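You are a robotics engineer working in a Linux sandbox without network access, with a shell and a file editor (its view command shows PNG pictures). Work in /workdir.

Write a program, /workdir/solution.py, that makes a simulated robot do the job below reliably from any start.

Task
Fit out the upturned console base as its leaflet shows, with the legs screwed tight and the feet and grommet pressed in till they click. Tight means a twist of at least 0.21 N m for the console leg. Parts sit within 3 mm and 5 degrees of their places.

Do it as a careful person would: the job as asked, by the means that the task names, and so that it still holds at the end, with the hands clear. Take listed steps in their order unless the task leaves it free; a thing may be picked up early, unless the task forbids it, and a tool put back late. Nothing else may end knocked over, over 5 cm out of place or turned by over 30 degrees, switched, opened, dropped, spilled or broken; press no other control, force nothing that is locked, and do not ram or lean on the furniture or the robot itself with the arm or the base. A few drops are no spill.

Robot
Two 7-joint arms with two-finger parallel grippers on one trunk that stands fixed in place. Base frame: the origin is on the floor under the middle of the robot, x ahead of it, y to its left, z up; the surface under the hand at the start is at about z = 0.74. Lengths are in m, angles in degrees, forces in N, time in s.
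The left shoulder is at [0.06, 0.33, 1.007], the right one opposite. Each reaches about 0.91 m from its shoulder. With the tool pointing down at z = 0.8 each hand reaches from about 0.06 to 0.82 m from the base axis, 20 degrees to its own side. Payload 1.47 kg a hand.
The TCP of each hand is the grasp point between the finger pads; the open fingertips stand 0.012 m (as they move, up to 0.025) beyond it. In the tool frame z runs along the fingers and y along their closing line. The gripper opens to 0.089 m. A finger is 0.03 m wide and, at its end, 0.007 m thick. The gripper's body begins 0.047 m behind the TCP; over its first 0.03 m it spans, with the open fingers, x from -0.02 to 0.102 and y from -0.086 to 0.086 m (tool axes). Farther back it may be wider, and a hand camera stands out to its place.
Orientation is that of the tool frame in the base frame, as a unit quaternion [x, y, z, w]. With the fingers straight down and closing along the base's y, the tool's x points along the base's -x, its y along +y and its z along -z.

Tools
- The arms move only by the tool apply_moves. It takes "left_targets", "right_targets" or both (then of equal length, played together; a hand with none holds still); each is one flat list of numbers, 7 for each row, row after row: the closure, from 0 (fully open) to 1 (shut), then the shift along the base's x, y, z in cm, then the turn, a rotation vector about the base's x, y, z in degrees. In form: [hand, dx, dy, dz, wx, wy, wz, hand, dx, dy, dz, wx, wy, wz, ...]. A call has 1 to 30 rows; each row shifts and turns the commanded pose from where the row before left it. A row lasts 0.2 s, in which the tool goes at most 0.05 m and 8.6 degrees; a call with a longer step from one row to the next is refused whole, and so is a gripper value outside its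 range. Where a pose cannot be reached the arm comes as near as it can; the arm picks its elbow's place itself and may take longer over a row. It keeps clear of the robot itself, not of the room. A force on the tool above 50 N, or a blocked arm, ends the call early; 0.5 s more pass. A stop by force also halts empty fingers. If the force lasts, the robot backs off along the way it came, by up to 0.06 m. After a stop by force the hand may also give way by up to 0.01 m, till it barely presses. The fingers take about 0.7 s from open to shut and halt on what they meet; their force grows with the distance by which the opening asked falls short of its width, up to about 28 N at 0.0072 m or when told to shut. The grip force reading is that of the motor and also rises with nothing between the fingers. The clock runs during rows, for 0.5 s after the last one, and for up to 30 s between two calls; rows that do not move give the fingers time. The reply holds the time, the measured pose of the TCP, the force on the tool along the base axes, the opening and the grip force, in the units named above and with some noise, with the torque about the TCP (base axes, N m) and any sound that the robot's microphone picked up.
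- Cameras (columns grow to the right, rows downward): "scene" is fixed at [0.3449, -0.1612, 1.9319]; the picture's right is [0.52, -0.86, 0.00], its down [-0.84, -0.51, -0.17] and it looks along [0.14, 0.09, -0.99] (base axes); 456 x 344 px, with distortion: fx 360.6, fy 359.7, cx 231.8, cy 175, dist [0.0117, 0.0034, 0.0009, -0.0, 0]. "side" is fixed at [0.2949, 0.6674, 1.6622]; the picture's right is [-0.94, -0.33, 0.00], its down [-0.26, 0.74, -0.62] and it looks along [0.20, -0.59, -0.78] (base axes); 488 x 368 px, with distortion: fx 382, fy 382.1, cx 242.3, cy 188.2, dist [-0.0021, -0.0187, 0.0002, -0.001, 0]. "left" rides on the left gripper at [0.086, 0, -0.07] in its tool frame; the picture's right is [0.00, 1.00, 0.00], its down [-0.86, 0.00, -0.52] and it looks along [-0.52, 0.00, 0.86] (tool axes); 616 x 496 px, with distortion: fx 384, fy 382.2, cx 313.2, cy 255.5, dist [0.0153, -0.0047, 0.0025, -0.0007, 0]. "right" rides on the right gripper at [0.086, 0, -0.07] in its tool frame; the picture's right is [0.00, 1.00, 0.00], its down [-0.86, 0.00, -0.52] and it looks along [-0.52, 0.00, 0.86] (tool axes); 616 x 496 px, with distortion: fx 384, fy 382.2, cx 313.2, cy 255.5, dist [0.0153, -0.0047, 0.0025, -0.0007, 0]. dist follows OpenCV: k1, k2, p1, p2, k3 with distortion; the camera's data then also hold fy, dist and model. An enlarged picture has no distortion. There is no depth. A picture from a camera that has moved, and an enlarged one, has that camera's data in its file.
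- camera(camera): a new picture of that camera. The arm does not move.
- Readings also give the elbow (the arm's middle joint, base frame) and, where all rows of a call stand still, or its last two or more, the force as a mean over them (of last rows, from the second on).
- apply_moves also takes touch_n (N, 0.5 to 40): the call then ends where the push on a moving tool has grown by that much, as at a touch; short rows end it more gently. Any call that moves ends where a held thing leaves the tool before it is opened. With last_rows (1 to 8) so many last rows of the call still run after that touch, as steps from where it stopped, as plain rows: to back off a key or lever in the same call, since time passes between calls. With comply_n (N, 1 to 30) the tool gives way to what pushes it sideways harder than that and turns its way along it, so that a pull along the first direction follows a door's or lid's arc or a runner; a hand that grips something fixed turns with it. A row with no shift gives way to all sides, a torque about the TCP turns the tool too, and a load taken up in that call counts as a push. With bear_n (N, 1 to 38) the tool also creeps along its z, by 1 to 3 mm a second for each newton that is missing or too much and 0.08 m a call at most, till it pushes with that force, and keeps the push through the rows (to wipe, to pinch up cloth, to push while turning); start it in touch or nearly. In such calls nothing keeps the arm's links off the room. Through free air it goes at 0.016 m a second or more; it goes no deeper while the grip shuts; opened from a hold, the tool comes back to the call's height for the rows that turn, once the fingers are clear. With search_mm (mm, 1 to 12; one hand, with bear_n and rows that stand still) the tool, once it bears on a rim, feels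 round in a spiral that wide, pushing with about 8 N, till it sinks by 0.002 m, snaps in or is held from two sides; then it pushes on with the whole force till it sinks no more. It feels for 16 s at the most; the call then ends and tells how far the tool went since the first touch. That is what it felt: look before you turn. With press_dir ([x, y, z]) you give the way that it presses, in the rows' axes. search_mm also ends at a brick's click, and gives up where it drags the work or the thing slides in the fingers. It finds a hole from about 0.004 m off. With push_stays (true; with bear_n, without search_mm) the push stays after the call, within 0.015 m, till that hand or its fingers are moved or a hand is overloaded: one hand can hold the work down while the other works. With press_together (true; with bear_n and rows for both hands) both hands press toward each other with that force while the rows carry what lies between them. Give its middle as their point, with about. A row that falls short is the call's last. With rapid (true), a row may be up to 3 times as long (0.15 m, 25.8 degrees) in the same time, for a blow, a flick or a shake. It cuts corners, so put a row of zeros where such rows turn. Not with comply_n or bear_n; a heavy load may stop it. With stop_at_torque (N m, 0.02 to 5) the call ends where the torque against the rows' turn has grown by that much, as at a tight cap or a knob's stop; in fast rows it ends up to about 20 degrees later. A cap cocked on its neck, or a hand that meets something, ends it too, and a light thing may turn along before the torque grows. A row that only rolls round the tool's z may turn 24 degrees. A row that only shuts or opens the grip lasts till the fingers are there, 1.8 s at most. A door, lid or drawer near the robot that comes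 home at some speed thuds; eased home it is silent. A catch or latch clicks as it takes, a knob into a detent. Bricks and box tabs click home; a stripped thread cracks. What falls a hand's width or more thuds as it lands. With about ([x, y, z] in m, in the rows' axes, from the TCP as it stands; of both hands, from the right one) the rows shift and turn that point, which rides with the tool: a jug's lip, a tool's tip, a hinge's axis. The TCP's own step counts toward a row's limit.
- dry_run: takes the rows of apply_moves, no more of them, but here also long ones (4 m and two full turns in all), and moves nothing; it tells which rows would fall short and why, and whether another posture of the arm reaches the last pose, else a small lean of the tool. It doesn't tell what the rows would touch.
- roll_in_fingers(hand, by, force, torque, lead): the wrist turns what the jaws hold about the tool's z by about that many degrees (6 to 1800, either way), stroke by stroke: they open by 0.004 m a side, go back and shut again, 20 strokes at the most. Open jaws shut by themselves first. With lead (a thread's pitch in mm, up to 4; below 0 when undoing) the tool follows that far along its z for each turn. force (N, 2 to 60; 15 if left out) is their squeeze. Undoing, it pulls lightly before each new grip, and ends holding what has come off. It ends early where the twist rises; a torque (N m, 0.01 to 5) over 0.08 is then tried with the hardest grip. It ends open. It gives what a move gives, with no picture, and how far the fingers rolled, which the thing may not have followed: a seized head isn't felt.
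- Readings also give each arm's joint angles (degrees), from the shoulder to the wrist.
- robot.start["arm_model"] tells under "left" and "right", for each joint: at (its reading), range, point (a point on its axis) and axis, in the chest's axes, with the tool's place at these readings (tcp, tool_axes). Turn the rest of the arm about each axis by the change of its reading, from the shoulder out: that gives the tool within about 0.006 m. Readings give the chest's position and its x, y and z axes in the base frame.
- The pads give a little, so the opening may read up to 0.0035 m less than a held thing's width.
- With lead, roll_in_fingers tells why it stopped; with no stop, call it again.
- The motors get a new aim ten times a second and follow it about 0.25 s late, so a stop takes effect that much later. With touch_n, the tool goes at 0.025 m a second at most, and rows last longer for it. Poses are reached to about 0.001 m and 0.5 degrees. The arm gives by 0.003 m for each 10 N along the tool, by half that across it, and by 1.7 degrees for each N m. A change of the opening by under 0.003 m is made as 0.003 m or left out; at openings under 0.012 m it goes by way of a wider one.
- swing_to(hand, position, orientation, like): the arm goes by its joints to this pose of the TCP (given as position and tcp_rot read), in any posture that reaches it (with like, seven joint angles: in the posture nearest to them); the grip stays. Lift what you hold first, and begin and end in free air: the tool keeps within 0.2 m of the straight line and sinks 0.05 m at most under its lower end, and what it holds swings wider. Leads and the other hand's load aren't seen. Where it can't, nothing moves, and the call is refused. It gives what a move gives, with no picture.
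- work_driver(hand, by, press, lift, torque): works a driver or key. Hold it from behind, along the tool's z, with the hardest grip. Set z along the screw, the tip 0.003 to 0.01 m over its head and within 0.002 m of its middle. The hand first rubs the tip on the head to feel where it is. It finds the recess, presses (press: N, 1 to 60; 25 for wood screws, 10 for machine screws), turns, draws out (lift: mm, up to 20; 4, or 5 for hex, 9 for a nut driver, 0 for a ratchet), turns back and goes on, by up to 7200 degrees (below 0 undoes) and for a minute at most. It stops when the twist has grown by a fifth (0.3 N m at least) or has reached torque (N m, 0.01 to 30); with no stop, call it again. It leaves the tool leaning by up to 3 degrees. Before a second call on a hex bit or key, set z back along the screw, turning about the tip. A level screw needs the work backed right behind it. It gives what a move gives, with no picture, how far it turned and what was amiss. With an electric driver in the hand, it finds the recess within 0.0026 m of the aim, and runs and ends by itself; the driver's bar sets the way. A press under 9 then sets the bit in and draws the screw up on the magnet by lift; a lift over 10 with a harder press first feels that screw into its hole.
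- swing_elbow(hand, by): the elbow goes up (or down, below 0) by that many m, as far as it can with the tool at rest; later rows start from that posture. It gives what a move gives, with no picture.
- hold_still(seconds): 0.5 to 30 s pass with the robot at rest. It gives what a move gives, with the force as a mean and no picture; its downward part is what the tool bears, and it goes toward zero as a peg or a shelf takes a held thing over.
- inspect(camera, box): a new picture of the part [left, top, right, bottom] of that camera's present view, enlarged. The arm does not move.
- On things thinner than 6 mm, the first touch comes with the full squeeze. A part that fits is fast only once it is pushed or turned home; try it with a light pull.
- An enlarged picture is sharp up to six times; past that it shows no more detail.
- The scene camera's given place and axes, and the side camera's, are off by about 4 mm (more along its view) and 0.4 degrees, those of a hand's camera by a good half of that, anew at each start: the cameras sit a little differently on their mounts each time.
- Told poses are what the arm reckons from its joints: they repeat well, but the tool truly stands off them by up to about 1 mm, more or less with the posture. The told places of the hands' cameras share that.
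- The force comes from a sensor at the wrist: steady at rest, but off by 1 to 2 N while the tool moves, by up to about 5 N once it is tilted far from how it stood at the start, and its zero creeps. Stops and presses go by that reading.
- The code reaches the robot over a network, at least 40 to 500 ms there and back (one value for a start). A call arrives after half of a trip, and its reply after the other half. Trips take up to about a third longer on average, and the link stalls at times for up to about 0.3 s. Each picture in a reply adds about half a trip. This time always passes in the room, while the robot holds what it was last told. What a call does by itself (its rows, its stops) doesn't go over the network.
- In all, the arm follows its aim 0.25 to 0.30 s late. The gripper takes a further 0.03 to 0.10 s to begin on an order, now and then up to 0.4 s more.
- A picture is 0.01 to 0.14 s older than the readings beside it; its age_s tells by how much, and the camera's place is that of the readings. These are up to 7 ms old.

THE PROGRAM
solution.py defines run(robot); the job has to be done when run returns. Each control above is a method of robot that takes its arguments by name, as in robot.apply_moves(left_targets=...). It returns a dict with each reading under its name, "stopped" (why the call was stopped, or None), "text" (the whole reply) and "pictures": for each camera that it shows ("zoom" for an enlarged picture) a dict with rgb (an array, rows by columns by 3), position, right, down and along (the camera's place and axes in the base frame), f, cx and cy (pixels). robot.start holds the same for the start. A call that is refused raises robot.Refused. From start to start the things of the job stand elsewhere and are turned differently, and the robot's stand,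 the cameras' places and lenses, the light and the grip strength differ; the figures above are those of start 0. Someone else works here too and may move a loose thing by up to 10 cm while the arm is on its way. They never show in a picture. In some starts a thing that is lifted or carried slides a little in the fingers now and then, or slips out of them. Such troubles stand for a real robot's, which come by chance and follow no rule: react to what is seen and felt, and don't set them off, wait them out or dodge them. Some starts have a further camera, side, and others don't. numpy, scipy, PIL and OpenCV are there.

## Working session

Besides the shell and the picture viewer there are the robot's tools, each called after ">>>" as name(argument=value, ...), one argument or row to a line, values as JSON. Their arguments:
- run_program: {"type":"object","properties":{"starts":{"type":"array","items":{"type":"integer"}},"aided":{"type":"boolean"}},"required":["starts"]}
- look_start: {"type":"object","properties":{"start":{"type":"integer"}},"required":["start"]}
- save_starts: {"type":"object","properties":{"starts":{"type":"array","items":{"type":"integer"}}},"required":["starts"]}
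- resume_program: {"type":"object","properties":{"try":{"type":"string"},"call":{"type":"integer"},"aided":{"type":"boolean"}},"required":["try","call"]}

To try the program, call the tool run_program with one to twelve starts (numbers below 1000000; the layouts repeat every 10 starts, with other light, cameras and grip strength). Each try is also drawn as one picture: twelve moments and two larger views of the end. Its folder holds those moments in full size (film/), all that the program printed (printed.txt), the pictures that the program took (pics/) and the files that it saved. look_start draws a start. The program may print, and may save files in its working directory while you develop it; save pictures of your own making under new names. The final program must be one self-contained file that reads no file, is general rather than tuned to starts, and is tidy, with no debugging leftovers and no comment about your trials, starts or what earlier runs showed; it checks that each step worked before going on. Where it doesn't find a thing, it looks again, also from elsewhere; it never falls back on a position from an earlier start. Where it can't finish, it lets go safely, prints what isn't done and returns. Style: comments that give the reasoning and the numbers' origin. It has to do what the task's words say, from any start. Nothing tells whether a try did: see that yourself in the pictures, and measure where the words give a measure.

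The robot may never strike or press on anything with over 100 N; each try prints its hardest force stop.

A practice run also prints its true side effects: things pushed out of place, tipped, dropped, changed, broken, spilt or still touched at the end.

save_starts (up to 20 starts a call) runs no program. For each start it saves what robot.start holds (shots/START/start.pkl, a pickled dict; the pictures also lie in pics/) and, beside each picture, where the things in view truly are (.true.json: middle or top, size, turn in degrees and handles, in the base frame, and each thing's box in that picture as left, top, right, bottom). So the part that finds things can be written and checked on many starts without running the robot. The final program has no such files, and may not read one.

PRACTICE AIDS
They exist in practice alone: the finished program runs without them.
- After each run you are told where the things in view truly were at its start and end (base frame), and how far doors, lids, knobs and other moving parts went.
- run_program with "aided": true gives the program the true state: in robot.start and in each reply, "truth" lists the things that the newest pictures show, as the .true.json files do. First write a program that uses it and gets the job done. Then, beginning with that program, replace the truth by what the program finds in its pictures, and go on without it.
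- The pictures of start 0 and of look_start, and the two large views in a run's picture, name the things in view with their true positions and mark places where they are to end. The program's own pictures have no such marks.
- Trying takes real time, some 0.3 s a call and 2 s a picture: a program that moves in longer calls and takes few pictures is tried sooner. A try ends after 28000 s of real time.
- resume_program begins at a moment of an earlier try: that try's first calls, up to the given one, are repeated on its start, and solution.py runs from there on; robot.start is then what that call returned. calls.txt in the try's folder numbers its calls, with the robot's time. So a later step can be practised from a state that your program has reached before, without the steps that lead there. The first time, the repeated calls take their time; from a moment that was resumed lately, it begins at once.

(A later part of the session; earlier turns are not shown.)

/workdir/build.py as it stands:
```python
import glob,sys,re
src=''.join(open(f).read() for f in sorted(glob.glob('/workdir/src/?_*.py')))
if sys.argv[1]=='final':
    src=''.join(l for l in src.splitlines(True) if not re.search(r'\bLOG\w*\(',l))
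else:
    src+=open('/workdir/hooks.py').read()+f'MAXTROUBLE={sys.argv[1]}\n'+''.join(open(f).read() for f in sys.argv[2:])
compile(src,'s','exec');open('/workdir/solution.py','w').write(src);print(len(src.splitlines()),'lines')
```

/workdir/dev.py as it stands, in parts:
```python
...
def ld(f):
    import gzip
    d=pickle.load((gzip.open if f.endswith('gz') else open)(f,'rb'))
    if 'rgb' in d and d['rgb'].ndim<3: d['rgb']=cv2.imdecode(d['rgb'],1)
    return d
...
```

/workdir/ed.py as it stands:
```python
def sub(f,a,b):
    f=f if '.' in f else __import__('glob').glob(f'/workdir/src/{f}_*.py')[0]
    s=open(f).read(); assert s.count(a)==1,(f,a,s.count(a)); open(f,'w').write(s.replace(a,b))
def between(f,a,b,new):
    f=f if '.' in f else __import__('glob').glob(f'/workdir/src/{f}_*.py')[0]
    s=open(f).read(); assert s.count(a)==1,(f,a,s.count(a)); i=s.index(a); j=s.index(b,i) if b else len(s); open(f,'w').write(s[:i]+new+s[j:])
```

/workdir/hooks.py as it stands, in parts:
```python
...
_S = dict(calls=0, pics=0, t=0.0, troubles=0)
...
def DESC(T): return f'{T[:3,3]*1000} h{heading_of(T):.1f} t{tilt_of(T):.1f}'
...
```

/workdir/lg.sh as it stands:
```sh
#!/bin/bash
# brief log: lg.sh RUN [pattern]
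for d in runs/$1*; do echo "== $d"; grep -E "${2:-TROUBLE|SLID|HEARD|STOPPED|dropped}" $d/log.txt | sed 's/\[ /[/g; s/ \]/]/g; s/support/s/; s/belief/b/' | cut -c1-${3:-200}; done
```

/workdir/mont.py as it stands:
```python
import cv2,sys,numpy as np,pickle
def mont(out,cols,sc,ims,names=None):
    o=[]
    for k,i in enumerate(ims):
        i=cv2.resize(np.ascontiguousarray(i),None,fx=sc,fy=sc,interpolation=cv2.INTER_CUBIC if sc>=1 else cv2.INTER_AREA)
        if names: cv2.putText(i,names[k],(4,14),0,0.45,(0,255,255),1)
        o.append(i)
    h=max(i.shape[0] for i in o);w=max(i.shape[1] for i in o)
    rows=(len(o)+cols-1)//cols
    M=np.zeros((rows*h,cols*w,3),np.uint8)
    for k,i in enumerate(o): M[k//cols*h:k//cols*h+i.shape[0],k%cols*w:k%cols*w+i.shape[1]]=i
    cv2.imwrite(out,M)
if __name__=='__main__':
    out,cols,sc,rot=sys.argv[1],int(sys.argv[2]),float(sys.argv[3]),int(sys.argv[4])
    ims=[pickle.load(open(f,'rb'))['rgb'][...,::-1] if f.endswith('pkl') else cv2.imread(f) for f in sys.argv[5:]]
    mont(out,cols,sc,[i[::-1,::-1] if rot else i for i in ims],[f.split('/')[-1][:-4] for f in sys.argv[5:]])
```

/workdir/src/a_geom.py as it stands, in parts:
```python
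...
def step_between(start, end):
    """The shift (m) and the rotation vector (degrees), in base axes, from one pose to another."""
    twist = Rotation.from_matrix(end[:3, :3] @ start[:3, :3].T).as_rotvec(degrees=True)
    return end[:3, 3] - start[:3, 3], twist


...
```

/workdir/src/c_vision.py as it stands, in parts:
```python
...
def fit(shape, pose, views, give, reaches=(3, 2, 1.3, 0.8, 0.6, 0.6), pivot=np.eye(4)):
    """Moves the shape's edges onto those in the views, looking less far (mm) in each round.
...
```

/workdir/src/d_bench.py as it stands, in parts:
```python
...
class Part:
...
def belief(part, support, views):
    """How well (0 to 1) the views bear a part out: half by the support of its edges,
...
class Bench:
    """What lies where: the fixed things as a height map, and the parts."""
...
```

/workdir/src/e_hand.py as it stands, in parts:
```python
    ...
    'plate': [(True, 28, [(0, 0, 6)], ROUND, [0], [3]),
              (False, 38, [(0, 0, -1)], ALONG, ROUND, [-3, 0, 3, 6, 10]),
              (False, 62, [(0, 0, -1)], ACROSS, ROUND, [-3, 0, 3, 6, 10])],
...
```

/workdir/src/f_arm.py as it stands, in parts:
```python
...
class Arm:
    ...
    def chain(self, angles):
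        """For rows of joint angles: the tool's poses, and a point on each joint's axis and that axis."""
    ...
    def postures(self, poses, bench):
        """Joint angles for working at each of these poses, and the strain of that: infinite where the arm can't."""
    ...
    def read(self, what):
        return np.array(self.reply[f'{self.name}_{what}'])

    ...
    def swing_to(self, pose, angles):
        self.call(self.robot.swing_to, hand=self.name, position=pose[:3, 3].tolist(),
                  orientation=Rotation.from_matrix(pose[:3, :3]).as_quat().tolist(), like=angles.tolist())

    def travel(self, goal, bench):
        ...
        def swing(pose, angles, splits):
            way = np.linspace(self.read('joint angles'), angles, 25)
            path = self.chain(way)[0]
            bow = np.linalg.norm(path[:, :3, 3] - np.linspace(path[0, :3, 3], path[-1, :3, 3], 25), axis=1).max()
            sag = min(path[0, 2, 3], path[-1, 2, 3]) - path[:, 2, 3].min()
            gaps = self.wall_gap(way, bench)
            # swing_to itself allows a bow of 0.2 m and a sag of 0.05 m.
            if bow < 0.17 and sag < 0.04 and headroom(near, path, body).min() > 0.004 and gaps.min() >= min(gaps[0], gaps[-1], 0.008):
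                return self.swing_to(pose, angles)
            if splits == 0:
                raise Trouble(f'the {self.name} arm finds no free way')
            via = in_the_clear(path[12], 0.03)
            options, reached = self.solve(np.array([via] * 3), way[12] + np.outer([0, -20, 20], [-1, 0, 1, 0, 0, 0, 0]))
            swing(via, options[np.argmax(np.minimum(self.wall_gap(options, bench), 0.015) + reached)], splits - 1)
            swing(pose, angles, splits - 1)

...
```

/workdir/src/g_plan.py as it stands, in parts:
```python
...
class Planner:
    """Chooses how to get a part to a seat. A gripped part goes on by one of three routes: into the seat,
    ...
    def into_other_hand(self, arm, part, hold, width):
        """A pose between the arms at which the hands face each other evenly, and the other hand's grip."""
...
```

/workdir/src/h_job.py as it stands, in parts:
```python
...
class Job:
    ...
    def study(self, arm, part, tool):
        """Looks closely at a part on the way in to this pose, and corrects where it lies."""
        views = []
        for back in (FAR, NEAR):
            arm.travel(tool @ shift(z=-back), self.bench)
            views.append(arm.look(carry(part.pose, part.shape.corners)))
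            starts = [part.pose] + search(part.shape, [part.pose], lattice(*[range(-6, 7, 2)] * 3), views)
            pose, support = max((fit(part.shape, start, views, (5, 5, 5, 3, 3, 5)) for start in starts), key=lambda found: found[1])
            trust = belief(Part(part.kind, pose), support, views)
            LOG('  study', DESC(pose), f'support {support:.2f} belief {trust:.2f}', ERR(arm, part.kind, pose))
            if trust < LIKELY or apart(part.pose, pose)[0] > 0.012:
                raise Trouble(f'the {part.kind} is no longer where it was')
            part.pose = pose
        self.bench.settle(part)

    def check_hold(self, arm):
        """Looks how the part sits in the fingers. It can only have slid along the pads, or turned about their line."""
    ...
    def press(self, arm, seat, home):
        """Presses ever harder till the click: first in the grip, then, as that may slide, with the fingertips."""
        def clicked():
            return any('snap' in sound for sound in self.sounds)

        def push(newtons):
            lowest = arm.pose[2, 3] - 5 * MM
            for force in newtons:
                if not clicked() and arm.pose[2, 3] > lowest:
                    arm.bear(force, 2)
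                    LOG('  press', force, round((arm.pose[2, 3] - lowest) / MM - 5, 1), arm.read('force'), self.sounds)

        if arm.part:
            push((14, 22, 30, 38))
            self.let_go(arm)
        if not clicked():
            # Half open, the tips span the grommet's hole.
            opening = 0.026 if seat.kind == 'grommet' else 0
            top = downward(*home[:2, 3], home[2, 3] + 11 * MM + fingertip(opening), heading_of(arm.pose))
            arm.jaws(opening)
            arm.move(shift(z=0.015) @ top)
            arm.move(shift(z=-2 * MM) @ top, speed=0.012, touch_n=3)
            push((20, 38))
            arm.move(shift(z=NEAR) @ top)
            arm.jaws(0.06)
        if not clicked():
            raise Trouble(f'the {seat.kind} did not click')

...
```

View /workdir/runs/014_start30/film.png

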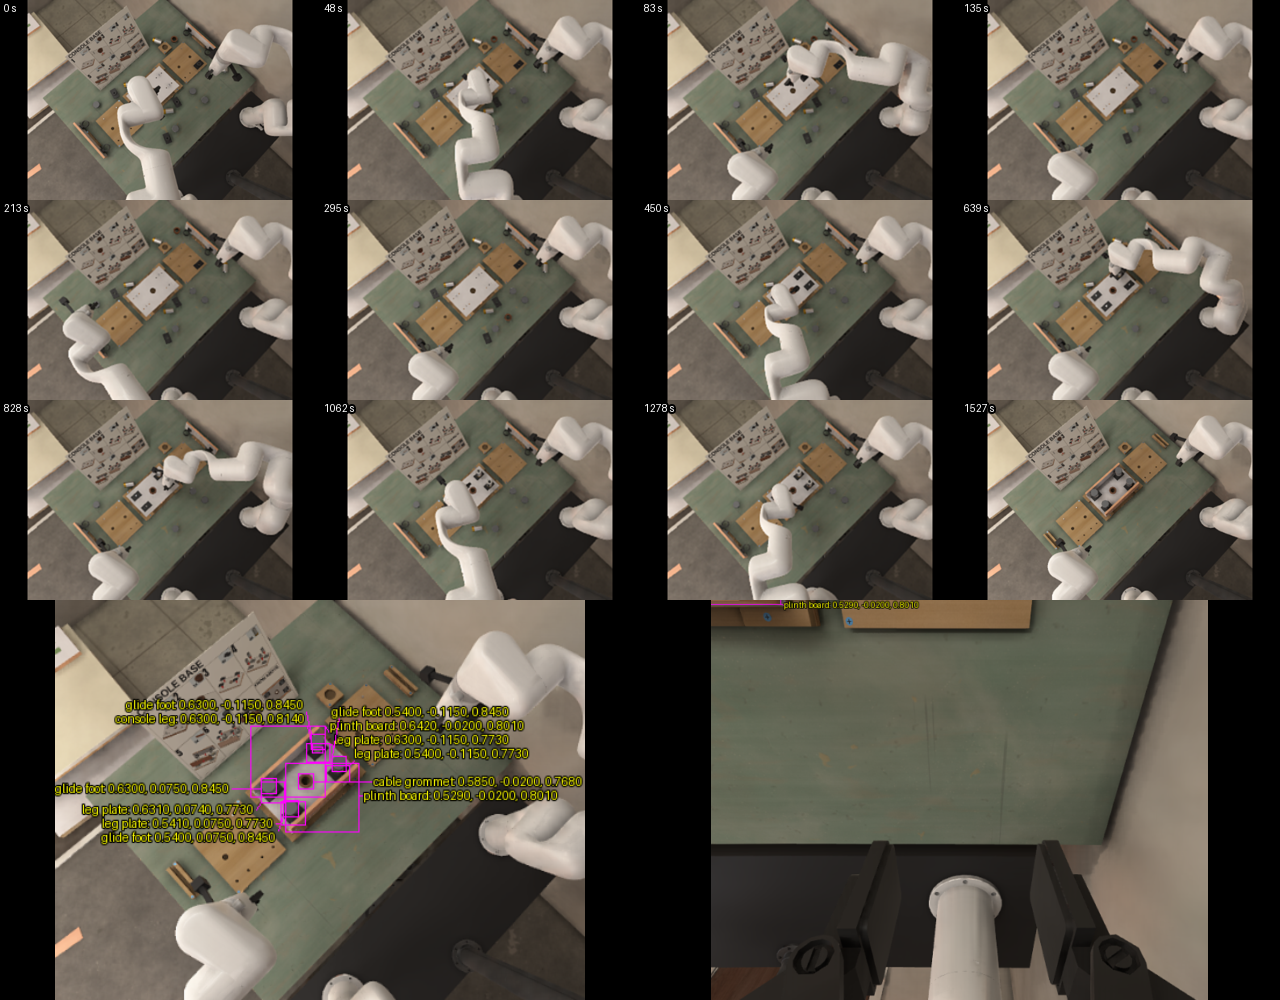

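```bash
cd /workdir; grep -E "^(59[2-9]) " runs/014_start30/mycalls.txt | tr -s ' ' | cut -c1-170; grep -E "^ *59[5-8]\b" runs/014_start30/calls.txt | cut -c1-400;  grep -E "^(21[0-8]) " runs/014_start31/mycalls.txt | tr -s ' ' | cut -c1-150; ./lg.sh 014_start31 "found plate|choose.*plate" | head -22 | cut -c1-170;  ./lg.sh 014_start30 "grommet|p2[45] study" | cut -c1-170
```

```text
592 1022.8 right {'right_targets': 1} [725.5 62. 774.2] h54.7 t164.7 w 32.0 F [-0.1 -1. 0.2] [ 28. 70. 2. 42. 6. 54. -29.] 
593 1024.0 right {'right_targets': 3} [725.4 61.4 803.8] h54.7 t164.8 w 32.0 F [ 0. -0.6 -0.7] [ 28. 68. 2. 43. 6. 56. -29.] 
594 1025.0 right {'seconds': 0.5} [725.6 61.5 803.8] h54.7 t164.7 w 32.0 F [-0.1 -0.6 -0.6] [ 28. 68. 2. 43. 6. 56. -29.] 
596 1026.5 right {'right_targets': 2} [726.6 61.8 850.3] h54.7 t164.7 w 32.0 F [ 0.1 -1.3 -0.7] [ 28. 66. 2. 38. 5. 62. -28.] 
597 1029.1 right {'right_targets': 9, 'touch_n': 15} [725. 61.2 895.3] h54.7 t164.7 w 32.0 F [-0.2 -0.7 -0.7] [ 28. 66. 2. 30. 5. 70. -27.] 
598 1032.0 right swing [404.2 126. 850.5] h54.6 t164.9 w 32.0 F [ 0.1 -0.6 -0.5] [ 51. 19. 2. 118. -1. 28. -1.] 
599 1033.1 right {'seconds': 0.5} [404.3 126.2 850.4] h54.6 t165.0 w 32.0 F [ 0.2 -0.8 -0.5] [ 51. 19. 2. 118. -1. 28. -1.] 
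595 1025.1 s inspect
596 1026.5 s apply_moves
597 1029.1 s apply_moves
598 1032.0 s swing_to
210 313.4 right {'right_targets': 1} [ 762.2 -243.6 822. ] h41.7 t179.7 w 47.9 F [-0.1 0.4 0.3] [ 7. 61. 0. 48. -0. 71. -34.] 
211 316.1 right {'right_targets': 9, 'touch_n': 4} [ 760.9 -243.7 778.5] h41.7 t179.7 w 47.9 F [-0.2 0.2 0.4] [ 7. 63. 0. 51. -1. 66. -34.] 
212 317.6 right {'right_targets': 1} [ 760.5 -243.7 778.8] h41.6 t179.8 w 28.0 F [0. 0.3 0.4] [ 7. 63. 1. 50. -0. 66. -35.] 
213 319.0 right {'right_targets': 3} [ 760.4 -244. 807.3] h41.7 t179.9 w 28.0 F [-0.1 0.1 0. ] [ 7. 61. 1. 49. -0. 70. -34.] 
214 320.4 right {'seconds': 0.5} [ 760.8 -244.2 808. ] h41.7 t179.8 w 28.0 F [0. 0.3 0. ] [ 7. 61. 1. 49. -0. 70. -34.] 
216 322.5 right {'right_targets': 3} [ 760.4 -244.2 855.9] h41.7 t179.9 w 0.0 F [-0.2 0.2 0. ] [ 7. 59. 1. 45. -0. 76. -34.] ['stopped in row 3 (right
217 325.2 right {'right_targets': 9, 'touch_n': 15} [ 760.4 -244.3 900.8] h41.7 t179.8 w 0.0 F [0. 0.3 0.1] [ 7. 60. 1. 35. -0. 84. -34.] 
218 328.2 right swing [ 399.2 -330.3 1050.1] h0.1 t179.8 w 0.0 F [-0.1 0. 0.1] [ -0. -27. 0. 129. 0. 78. -0.] 
== runs/014_start31
207s c142 p23 found plate 0.7 [761.2 -243.4 754.7] h131.4 t0.0
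207s c142 p23 found plate 0.72 [877.5 -389.5 750.9] h137.7 t0.0
207s c142 p23 found plate 0.72 [347.7 200.5 749.6] h54.6 t0.0
207s c142 p23 found plate 0.73 [409. -114.2 752.] h35.4 t0.0
260s c172 p28 choose far right plate right [409. -114.2 752.] h35.4 t0.0 into_seat cost -0.2 w28/48 bite3 pitch0 lean0 slope0 h35 5
272s c182 p30 choose far right plate right [407.8 -114. 750.] h35.5 t0.0 into_seat cost -0.1 w28/48 bite3 pitch0 lean0 slope0 h36 1
300s c200 p33 choose near right plate right [761.2 -243.4 754.7] h131.4 t0.0 into_seat cost 0.4 w28/48 bite3 pitch0 lean0 slope0 h41 19
312s c209 p35 choose near right plate right [761.7 -243.7 749.7] h131.5 t0.0 into_seat cost 0.4 w28/48 bite3 pitch0 lean0 slope0 h42 1
422s c293 p49 found plate 0.75 [876.7 -389.7 751.] h136.3 t0.0
422s c293 p49 found plate 0.73 [347.6 200.4 749.6] h54.8 t0.0
422s c293 p49 found plate 0.69 [756.6 -247.9 752.2] h136.0 t21.9
422s c293 p49 choose near right plate right [756.6 -247.9 752.2] h136.0 t21.9 into_seat cost 0.5 w28/48 bite3 pitch0 lean22 slope-6 h30 22
438s c302 p51 choose near right plate right [757. -247.4 750.2] h135.2 t23.5 into_seat cost 0.7 w28/48 bite3 pitch0 lean24 slope-5 h29 1
469s c321 p54 choose far left plate left [347.6 200.4 749.6] h54.8 t0.0 into_seat cost -0.3 w28/48 bite3 pitch0 lean0 slope0 h-20 1
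484s c333 p56 choose far left plate left [347.6 200.6 750.2] h55.0 t0.0 into_seat cost -0.3 w28/48 bite3 pitch0 lean0 slope0 h-20 1
518s c353 p59 choose near left plate right [876.7 -389.7 751.] h136.3 t0.0 onto_bench cost 12.1 w38/48 bite-3 pitch45 lean45 slope0 h-44 1
636s c441 p74 found plate 0.75 [877.7 -389.6 750.5] h136.4 t0.0
736s c515 p87 found plate 0.73 [876.8 -389.4 751.8] h137.1 t0.0
736s c515 p87 choose near left plate right [876.8 -389.4 751.8] h137.1 t0.0 onto_bench cost 14.1 w38/48 bite-3 pitch45 lean45 slope0 h-43 2
== runs/014_start30
164s c142 p23 found grommet 0.79 [742.8 -361.1 752.] h163.3 t0.0
164s c142 p23 choose grommet right [742.8 -361.1 752.] h163.3 t0.0 into_seat cost -0.0 w44/64 bite2.5 pitch0 lean0 slope0 h-2 1
176s c148 p24 study [743.4 -361.8 751.7] h163.3 t0.1 s 0.96 b 0.84 err [0.4 -0.8 0.7] dt 0
179s c151 p25 study [743.5 -361.8 751.8] h163.2 t0.2 s 0.53 b 0.42 err [-31.5 57.2 0.8] dt 0
179s c151 p25 TROUBLE the grommet is no longer where it was < persist fill deliver pick_up study
255s c228 p39 found grommet 0.67 [775.4 -418.8 752.7] h-172.2 t0.0
255s c228 p39 choose grommet right [775.4 -418.8 752.7] h-172.2 t0.0 onto_bench cost 5.1 w44/64 bite12 pitch15 lean15 slope0 h23 1
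267s c237 p41 choose grommet right [775.3 -419.4 751.2] h137.7 t0.0 onto_bench cost 5.5 w44/64 bite12 pitch15 lean15 slope0 h33 1
289s c253 p43 choose grommet left [320. -60. 751.] h-60.0 t0.0 into_seat cost -0.0 w44/64 bite2.5 pitch0 lean0 slope0 h-60 1
304s c266 p45 choose grommet left [320. -59.4 751.1] h164.0 t0.0 into_seat cost 0.0 w44/64 bite2.5 pitch0 lean0 slope0 h-61 1
328s c285 p48 DONE grommet
```

```bash
cd /workdir; cat >> dev.py <<'E'

class FakeRobot:
    class Refused(Exception): pass
    def __init__(s,i): s.start=ld(f'/workdir/shots/{i%10}/start.pkl')
def job_of(f):
    s=ld(f);J=Job(FakeRobot(int(f.split('start')[1].split('/')[0])));B=J.bench=Bench(s['base'])
    B.fixed,B.bare,B.open,B.wall=s['fixed'],s['bare'],s['open'],s['wall'];B.parts=[Part(*p) for p in s['parts']]
    for a,x in zip(J.arms,s['arms']): a.mount,a.white,a.base,a.closure=x
    return J
E
cat > t7.py <<'E'
from dev import *
J=job_of('runs/014_start30/state576.gz');p=ld('runs/014_start30/p096.pkl');arm=J.arms[1];P=Planner(J.bench,J.arms,J.seats[8])
pose,o,g=P.into_other_hand(arm,Part('leg',None),p['hold'],32);T=pose@p['hold'];print(T,arm.postures(T,J.bench),o.postures(pose@g.tool,J.bench))
q=arm.postures(T,J.bench)[0][0];way=np.linspace([28,66,2,38,5,62,-28],q,9);W,pts,_=arm.chain(way);print(np.c_[W[:,:3,3],pts[:,4],pts[:,3]])
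E
ls runs/014_start30/state*; python t7.py; grep -E "^(54[0-9]|55[0-6]) " runs/014_start30/mycalls.txt | tr -s ' ' | grep -v seconds| cut -c1-150
```

```text
runs/014_start30/state151.gz
runs/014_start30/state285.gz
runs/014_start30/state317.gz
runs/014_start30/state347.gz
runs/014_start30/state374.gz
runs/014_start30/state403.gz
runs/014_start30/state464.gz
runs/014_start30/state524.gz
runs/014_start30/state577.gz
runs/014_start30/state596.gz
runs/014_start30/state744.gz
runs/014_start30/state774.gz
runs/014_start30/state805.gz
runs/014_start30/state837.gz
runs/014_start30/state867.gz
runs/014_start30/state902.gz
runs/014_start30/state933.gz
540 848.9 right {'right_targets': 2} [ 387.9 -462.9 847. ] h130.6 t180.0 w 31.4 F [ 0.4 -0.6 -0.4] [ -17. -11. -5. 150. -1. 40. -152.] 
541 851.4 right swing [420.2 -17.3 941.4] h63.6 t127.7 w 31.4 F [ 0.5 -1.3 -1. ] [ 16. 8. 4. 122. 56. 71. -87.] 
543 853.2 right {'right_targets': 1} [420.4 -17.8 941.2] h63.7 t127.6 w 31.4 F [ 0.4 -1.4 -0.9] [ 16. 8. 4. 122. 56. 71. -88.] 
546 855.2 right {'right_targets': 1} [420.4 -17.7 941.1] h63.7 t127.6 w 31.4 F [ 0.5 -1.3 -1. ] [ 16. 8. 4. 122. 56. 71. -88.] 
547 856.0 left {'left_targets': 1} [ 400.1 330.2 1050.6] h-0.1 t179.6 w 41.3 F [ 0.3 -0.1 0. ] [ 0. -27. 0. 129. -0. 78. 0.] 
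548 857.8 left swing [ 462. 83.9 1014. ] h0.0 t128.2 w 41.3 F [ 0.6 -0.3 1.5] [ 8. 7. 1. 111. 48. 86. 7.] 
550 859.6 left {'left_targets': 1} [ 462.4 84.6 1014.2] h0.4 t128.0 w 41.3 F [ 0.2 -0.5 0.9] [ 8. 6. 1. 112. 49. 85. 6.] 
551 860.6 left {'left_targets': 2} [445.5 51.5 985.5] h-0.2 t128.2 w 41.3 F [ 0.2 -0.3 0.7] [ 11. 7. 3. 116. 51. 79. 6.] 
552 863.0 left {'left_targets': 9, 'touch_n': 4} [430.1 21.2 958.5] h0.3 t128.2 w 41.3 F [ 0.6 -0.6 0.8] [ 13. 8. 6. 120. 54. 73. 5.] 
553 864.1 left {'left_targets': 1} [430.2 21.6 958.5] h0.3 t128.2 w 31.7 F [0.4 0.2 0.7] [ 13. 8. 6. 120. 54. 73. 5.] 
554 865.1 right {'right_targets': 1} [420.8 -18. 941.2] h63.6 t127.8 w 43.2 F [ 0.6 -1.3 -0.3] [ 16. 8. 4. 122. 56. 71. -88.] 
555 866.5 right {'right_targets': 4} [437. -49.2 967.9] h64.0 t127.9 w 43.2 F [ 0.3 -1.2 -0.3] [ 13. 7. 1. 119. 52. 77. -86.] 
556 867.4 right {'right_targets': 2} [452.4 -80.4 995.7] h63.9 t127.8 w 43.2 F [ 0.7 -0.9 0. ] [ 11. 6. -1. 115. 50. 83. -86.] Traceback (most recent call last):
  File "/workdir/t7.py", line 2, in <module>
    J=job_of('runs/014_start30/state576.gz');p=ld('runs/014_start30/p096.pkl');arm=J.arms[1];P=Planner(J.bench,J.arms,J.seats[8])
  File "/workdir/dev.py", line 45, in job_of
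    s=ld(f);J=Job(FakeRobot(int(f.split('start')[1].split('/')[0])));B=J.bench=Bench(s['base'])
  File "/workdir/dev.py", line 8, in ld
    d=pickle.load((gzip.open if f.endswith('gz') else open)(f,'rb'))
                  ~~~~~~~~~~~~~~~~~~~~~~~~~~~~~~~~~~~~~~~~~^^^^^^^^
    binary_file = GzipFile(filename, gz_mode, compresslevel)
    fileobj = self.myfileobj = builtins.open(filename, mode or 'rb')
                               ~~~~~~~~~~~~~^^^^^^^^^^^^^^^^^^^^^^^^
FileNotFoundError: [Errno 2] No such file or directory: 'runs/014_start30/state576.gz'
```

```bash
cd /workdir; sed -i 's/state576/state577/' t7.py; python t7.py
```

```text
[[-0.16 -0.97 -0.21  0.42]
 [-0.79  0.    0.61 -0.02]
 [-0.59  0.26 -0.77  0.94]
 [ 0.    0.    0.    1.  ]] (array([[ 25.31,   0.57,   0.  , 127.  ,  48.64,  58.24,  91.56]]), array([1.86])) (array([[ 24.21,  -0.5 ,   0.  , 124.67,  46.87,  61.18,   3.8 ]]), array([1.35]))
[[ 0.73  0.06  0.85  0.62 -0.02  1.07  0.31 -0.19  1.08]
 [ 0.7   0.06  0.87  0.61 -0.03  1.09  0.3  -0.2   1.12]
 [ 0.67  0.06  0.89  0.59 -0.04  1.11  0.29 -0.21  1.16]
 [ 0.64  0.05  0.91  0.57 -0.06  1.13  0.27 -0.22  1.19]
 [ 0.6   0.04  0.92  0.55 -0.08  1.14  0.24 -0.24  1.22]
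 [ 0.56  0.03  0.93  0.51 -0.1   1.15  0.21 -0.25  1.25]
 [ 0.51  0.01  0.94  0.48 -0.12  1.16  0.18 -0.27  1.27]
 [ 0.47 -0.    0.95  0.44 -0.15  1.16  0.15 -0.29  1.29]
 [ 0.42 -0.02  0.94  0.4  -0.17  1.15  0.11 -0.31  1.3 ]]
```

```bash
cd /workdir; ./lg.sh 014_start30 "choose.*leg.*bench" | cut -c1-150; cat > resume.py <<'E'

def restore(robot, f):
    import gzip
    s = _pickle.load(gzip.open(f, 'rb')); start = _pickle.load(open(f"/workdir/shots/{int(f.split('start')[1].split('/')[0]) % 10}/start.pkl", 'rb'))
    robot.start = dict(start, **{k: v for k, v in robot.hold_still(seconds=0.5).items() if k != 'pictures'})
    J = Job(robot); B = J.bench = Bench(s['base'])
    B.fixed, B.bare, B.open, B.wall = s['fixed'], s['bare'], s['open'], s['wall']; B.parts = [Part(*p) for p in s['parts']]
    for a, x in zip(J.arms, s['arms']): a.mount, a.white, a.base, a.closure = x
    _S['calls'], _S['pics'] = s['call'] + 1, s['pics']
    return J
E
cat > x.py <<'E'
def run(robot):
    J = restore(robot, '/workdir/runs/014_start30/state596.gz'); arm = J.arms[1]
    p = _pickle.load(open('/workdir/runs/014_start30/p096.pkl', 'rb')); arm.part, arm.hold = Part('leg', None), p['hold']
    J.check_hold(arm)
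    pose, o, g = Planner(J.bench, J.arms, J.seats[8]).into_other_hand(arm, arm.part, arm.hold, 32)
    T = pose @ arm.hold; q = arm.postures(T, J.bench)[0][0]; print(DESC(T), q, J.arms[0].read('position'))
    q0 = arm.read('joint angles')
    off, tw = step_between(arm.pose, T); print(robot.dry_run(right_targets=[1, *off * 100, *tw])['text'][:400])
    for s in (1, 0.9, 0.75, 0.5, 0.25, 0.5, 0.75, 0.9, 1):
        qq = q0 + s * (q - q0)
        try: arm.swing_to(arm.chain(qq[None])[0][0], qq); print(s, 'ok', arm.read('joint angles'))
        except robot.Refused as e: print(s, e)
E
python build.py 4 resume.py x.py
```

```text
== runs/014_start30
465s c403 p68 choose far right leg left [429.8 -1.6 756.] h-36.8 t90.0 onto_bench cost 8.3 w32/52 bite7 pitch60 lean30 slope0 h-127 2
475s c412 p70 choose far right leg left [429. -1.3 755.8] h-37.2 t90.0 onto_bench cost 8.0 w32/42 bite7 pitch60 lean30 slope0 h-127 1
641s c464 p77 choose near right leg right [811.1 -274.3 757.6] h-65.5 t95.4 onto_bench cost 8.7 w32/52 bite7 pitch60 lean35 slope0 h-156 5
652s c473 p79 choose near right leg right [810.4 -274.5 756.7] h-66.2 t90.0 onto_bench cost 8.4 w32/52 bite7 pitch60 lean30 slope0 h-156 1
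1111s c683 p111 choose near left leg left [401.9 119.1 756.] h-35.2 t90.0 onto_bench cost 7.1 w32/52 bite7 pitch60 lean30 slope0 h-125 1
1125s c695 p113 choose near left leg left [401.9 119.5 756.1] h-34.8 t90.0 onto_bench cost 7.1 w32/52 bite7 pitch60 lean30 slope0 h-125 1
1511 lines
```

>>> resume_program(
  try="014_start30",
  call=596,
)

```text
start 30: the program ran to its end; ended at 1038 s after 13 calls; force stops 0; side effects: pl leg2 is still touched; picture: runs/015_start30/film.png
truly, at the start (base frame, m): leg plate middle [0.319, 0.116, 0.751], turned -22.0 degrees; leg plate middle [0.434, -0.078, 0.751], turned -14.0 degrees; leg plate middle [0.742, 0.159, 0.751], turned 166.0 degrees; leg plate middle [0.51, -0.35, 0.755], turned -90.0 degrees; plinth board middle [0.62, 0.416, 0.775], turned 180.0 degrees; plinth board middle [0.62, -0.456, 0.775], turned 0.0 degrees; console leg middle [0.429, -0.002, 0.756], turned -127.0 degrees; glide foot middle [0.764, 0.285, 0.751], turned -63.0 degrees; console leg middle [0.38, -0.454, 0.756], turned 41.0 degrees; glide foot middle [0.414, -0.197, 0.751], turned -173.0 degrees; console leg middle [0.721, 0.056, 0.756], turned -125.0 degrees; glide foot middle [0.325, 0.042, 0.751], turned 126.0 degrees; console leg middle [0.811, -0.274, 0.756], turned -156.0 degrees; glide foot middle [0.324, -0.21, 0.751], turned -179.0 degrees; cable grommet middle [0.743, -0.361, 0.751], turned -119.0 degrees; console base middle [0.585, -0.02, 0.773], turned -90.0 degrees
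truly, at the end (base frame, m): leg plate middle [0.54, -0.115, 0.773], turned -90.0 degrees; leg plate middle [0.63, 0.075, 0.773], turned 90.0 degrees; leg plate middle [0.54, 0.075, 0.773], turned 90.0 degrees; leg plate middle [0.63, -0.115, 0.773], turned -90.0 degrees; plinth board middle [0.62, 0.416, 0.775], turned 180.0 degrees; plinth board middle [0.62, -0.456, 0.775], turned 0.0 degrees; console leg middle [0.63, -0.115, 0.814], turned -7.0 degrees; glide foot middle [0.764, 0.285, 0.751], turned -63.0 degrees; console leg middle [0.63, 0.075, 0.814], turned -114.0 degrees; glide foot middle [0.414, -0.197, 0.751], turned -173.0 degrees; console leg middle [0.42, 0.001, 0.939], turned -79.0 degrees; glide foot middle [0.325, 0.042, 0.751], turned 126.0 degrees; console leg middle [0.54, -0.115, 0.814], turned -58.0 degrees; glide foot middle [0.324, -0.21, 0.751], turned -179.0 degrees; cable grommet middle [0.585, -0.02, 0.768], turned 81.0 degrees; console base middle [0.585, -0.02, 0.773], turned -90.0 degrees
[421.4 -18.1 944.5] h-101.4 t140.0 [ 25.3   0.6   0.  127.   48.6  58.2  91.7] [0.4 0.3 1.1]
every row is in reach
1 it found no way there; nothing moved
0.9 it found no way there; nothing moved
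0.75 it found no way there; nothing moved
0.5 ok [27.  33.1  0.4 82.8 27.5 60.3 31.5]
0.25 ok [26.5 49.1  3.  61.2 15.1 60.5  2.4]
0.5 ok [26.5 33.2  1.2 82.6 26.9 60.4 32.1]
0.75 ok [ 27.3  17.   -1.  104.6  38.1  59.6  61.7]
0.9 ok [ 27.4   7.1  -1.8 118.1  44.6  58.8  79.5]
1 ok [ 27.4   0.6  -2.  126.9  48.4  58.2  91.9]
```

```bash
cd /workdir; python - <<'E'
from ed import *
sub('f','''                return self.swing_to(pose, angles)
''','''                # A long swing may be refused where its halves are not.
                with suppress(self.robot.Refused):
                    return self.swing_to(pose, angles)
''')
sub('h',"push((14, 22, 30, 38))","push([14])")
sub('h',"push((20, 38))","push([22, 30, 38])")
sub('h','''first in the grip, then, as that may slide, with the fingertips."""''','''first in the grip, then, as that slides from about 20 N on, with the fingertips."""''')
sub('h',"trust = belief(Part(part.kind, pose), support, views)","trust = belief(Part(part.kind, pose), fit(part.shape, pose, views[-1:], [1] * 6, reaches=[0.6])[1], views[-1:])")
s=open('src/e_hand.py').read().replace('[-3, 0, 3, 6, 10]','[-8, -6, -4, -2, 0, 3, 6, 10]');open('src/e_hand.py','w').write(s)
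E
python build.py 8
```

```text
1491 lines
```

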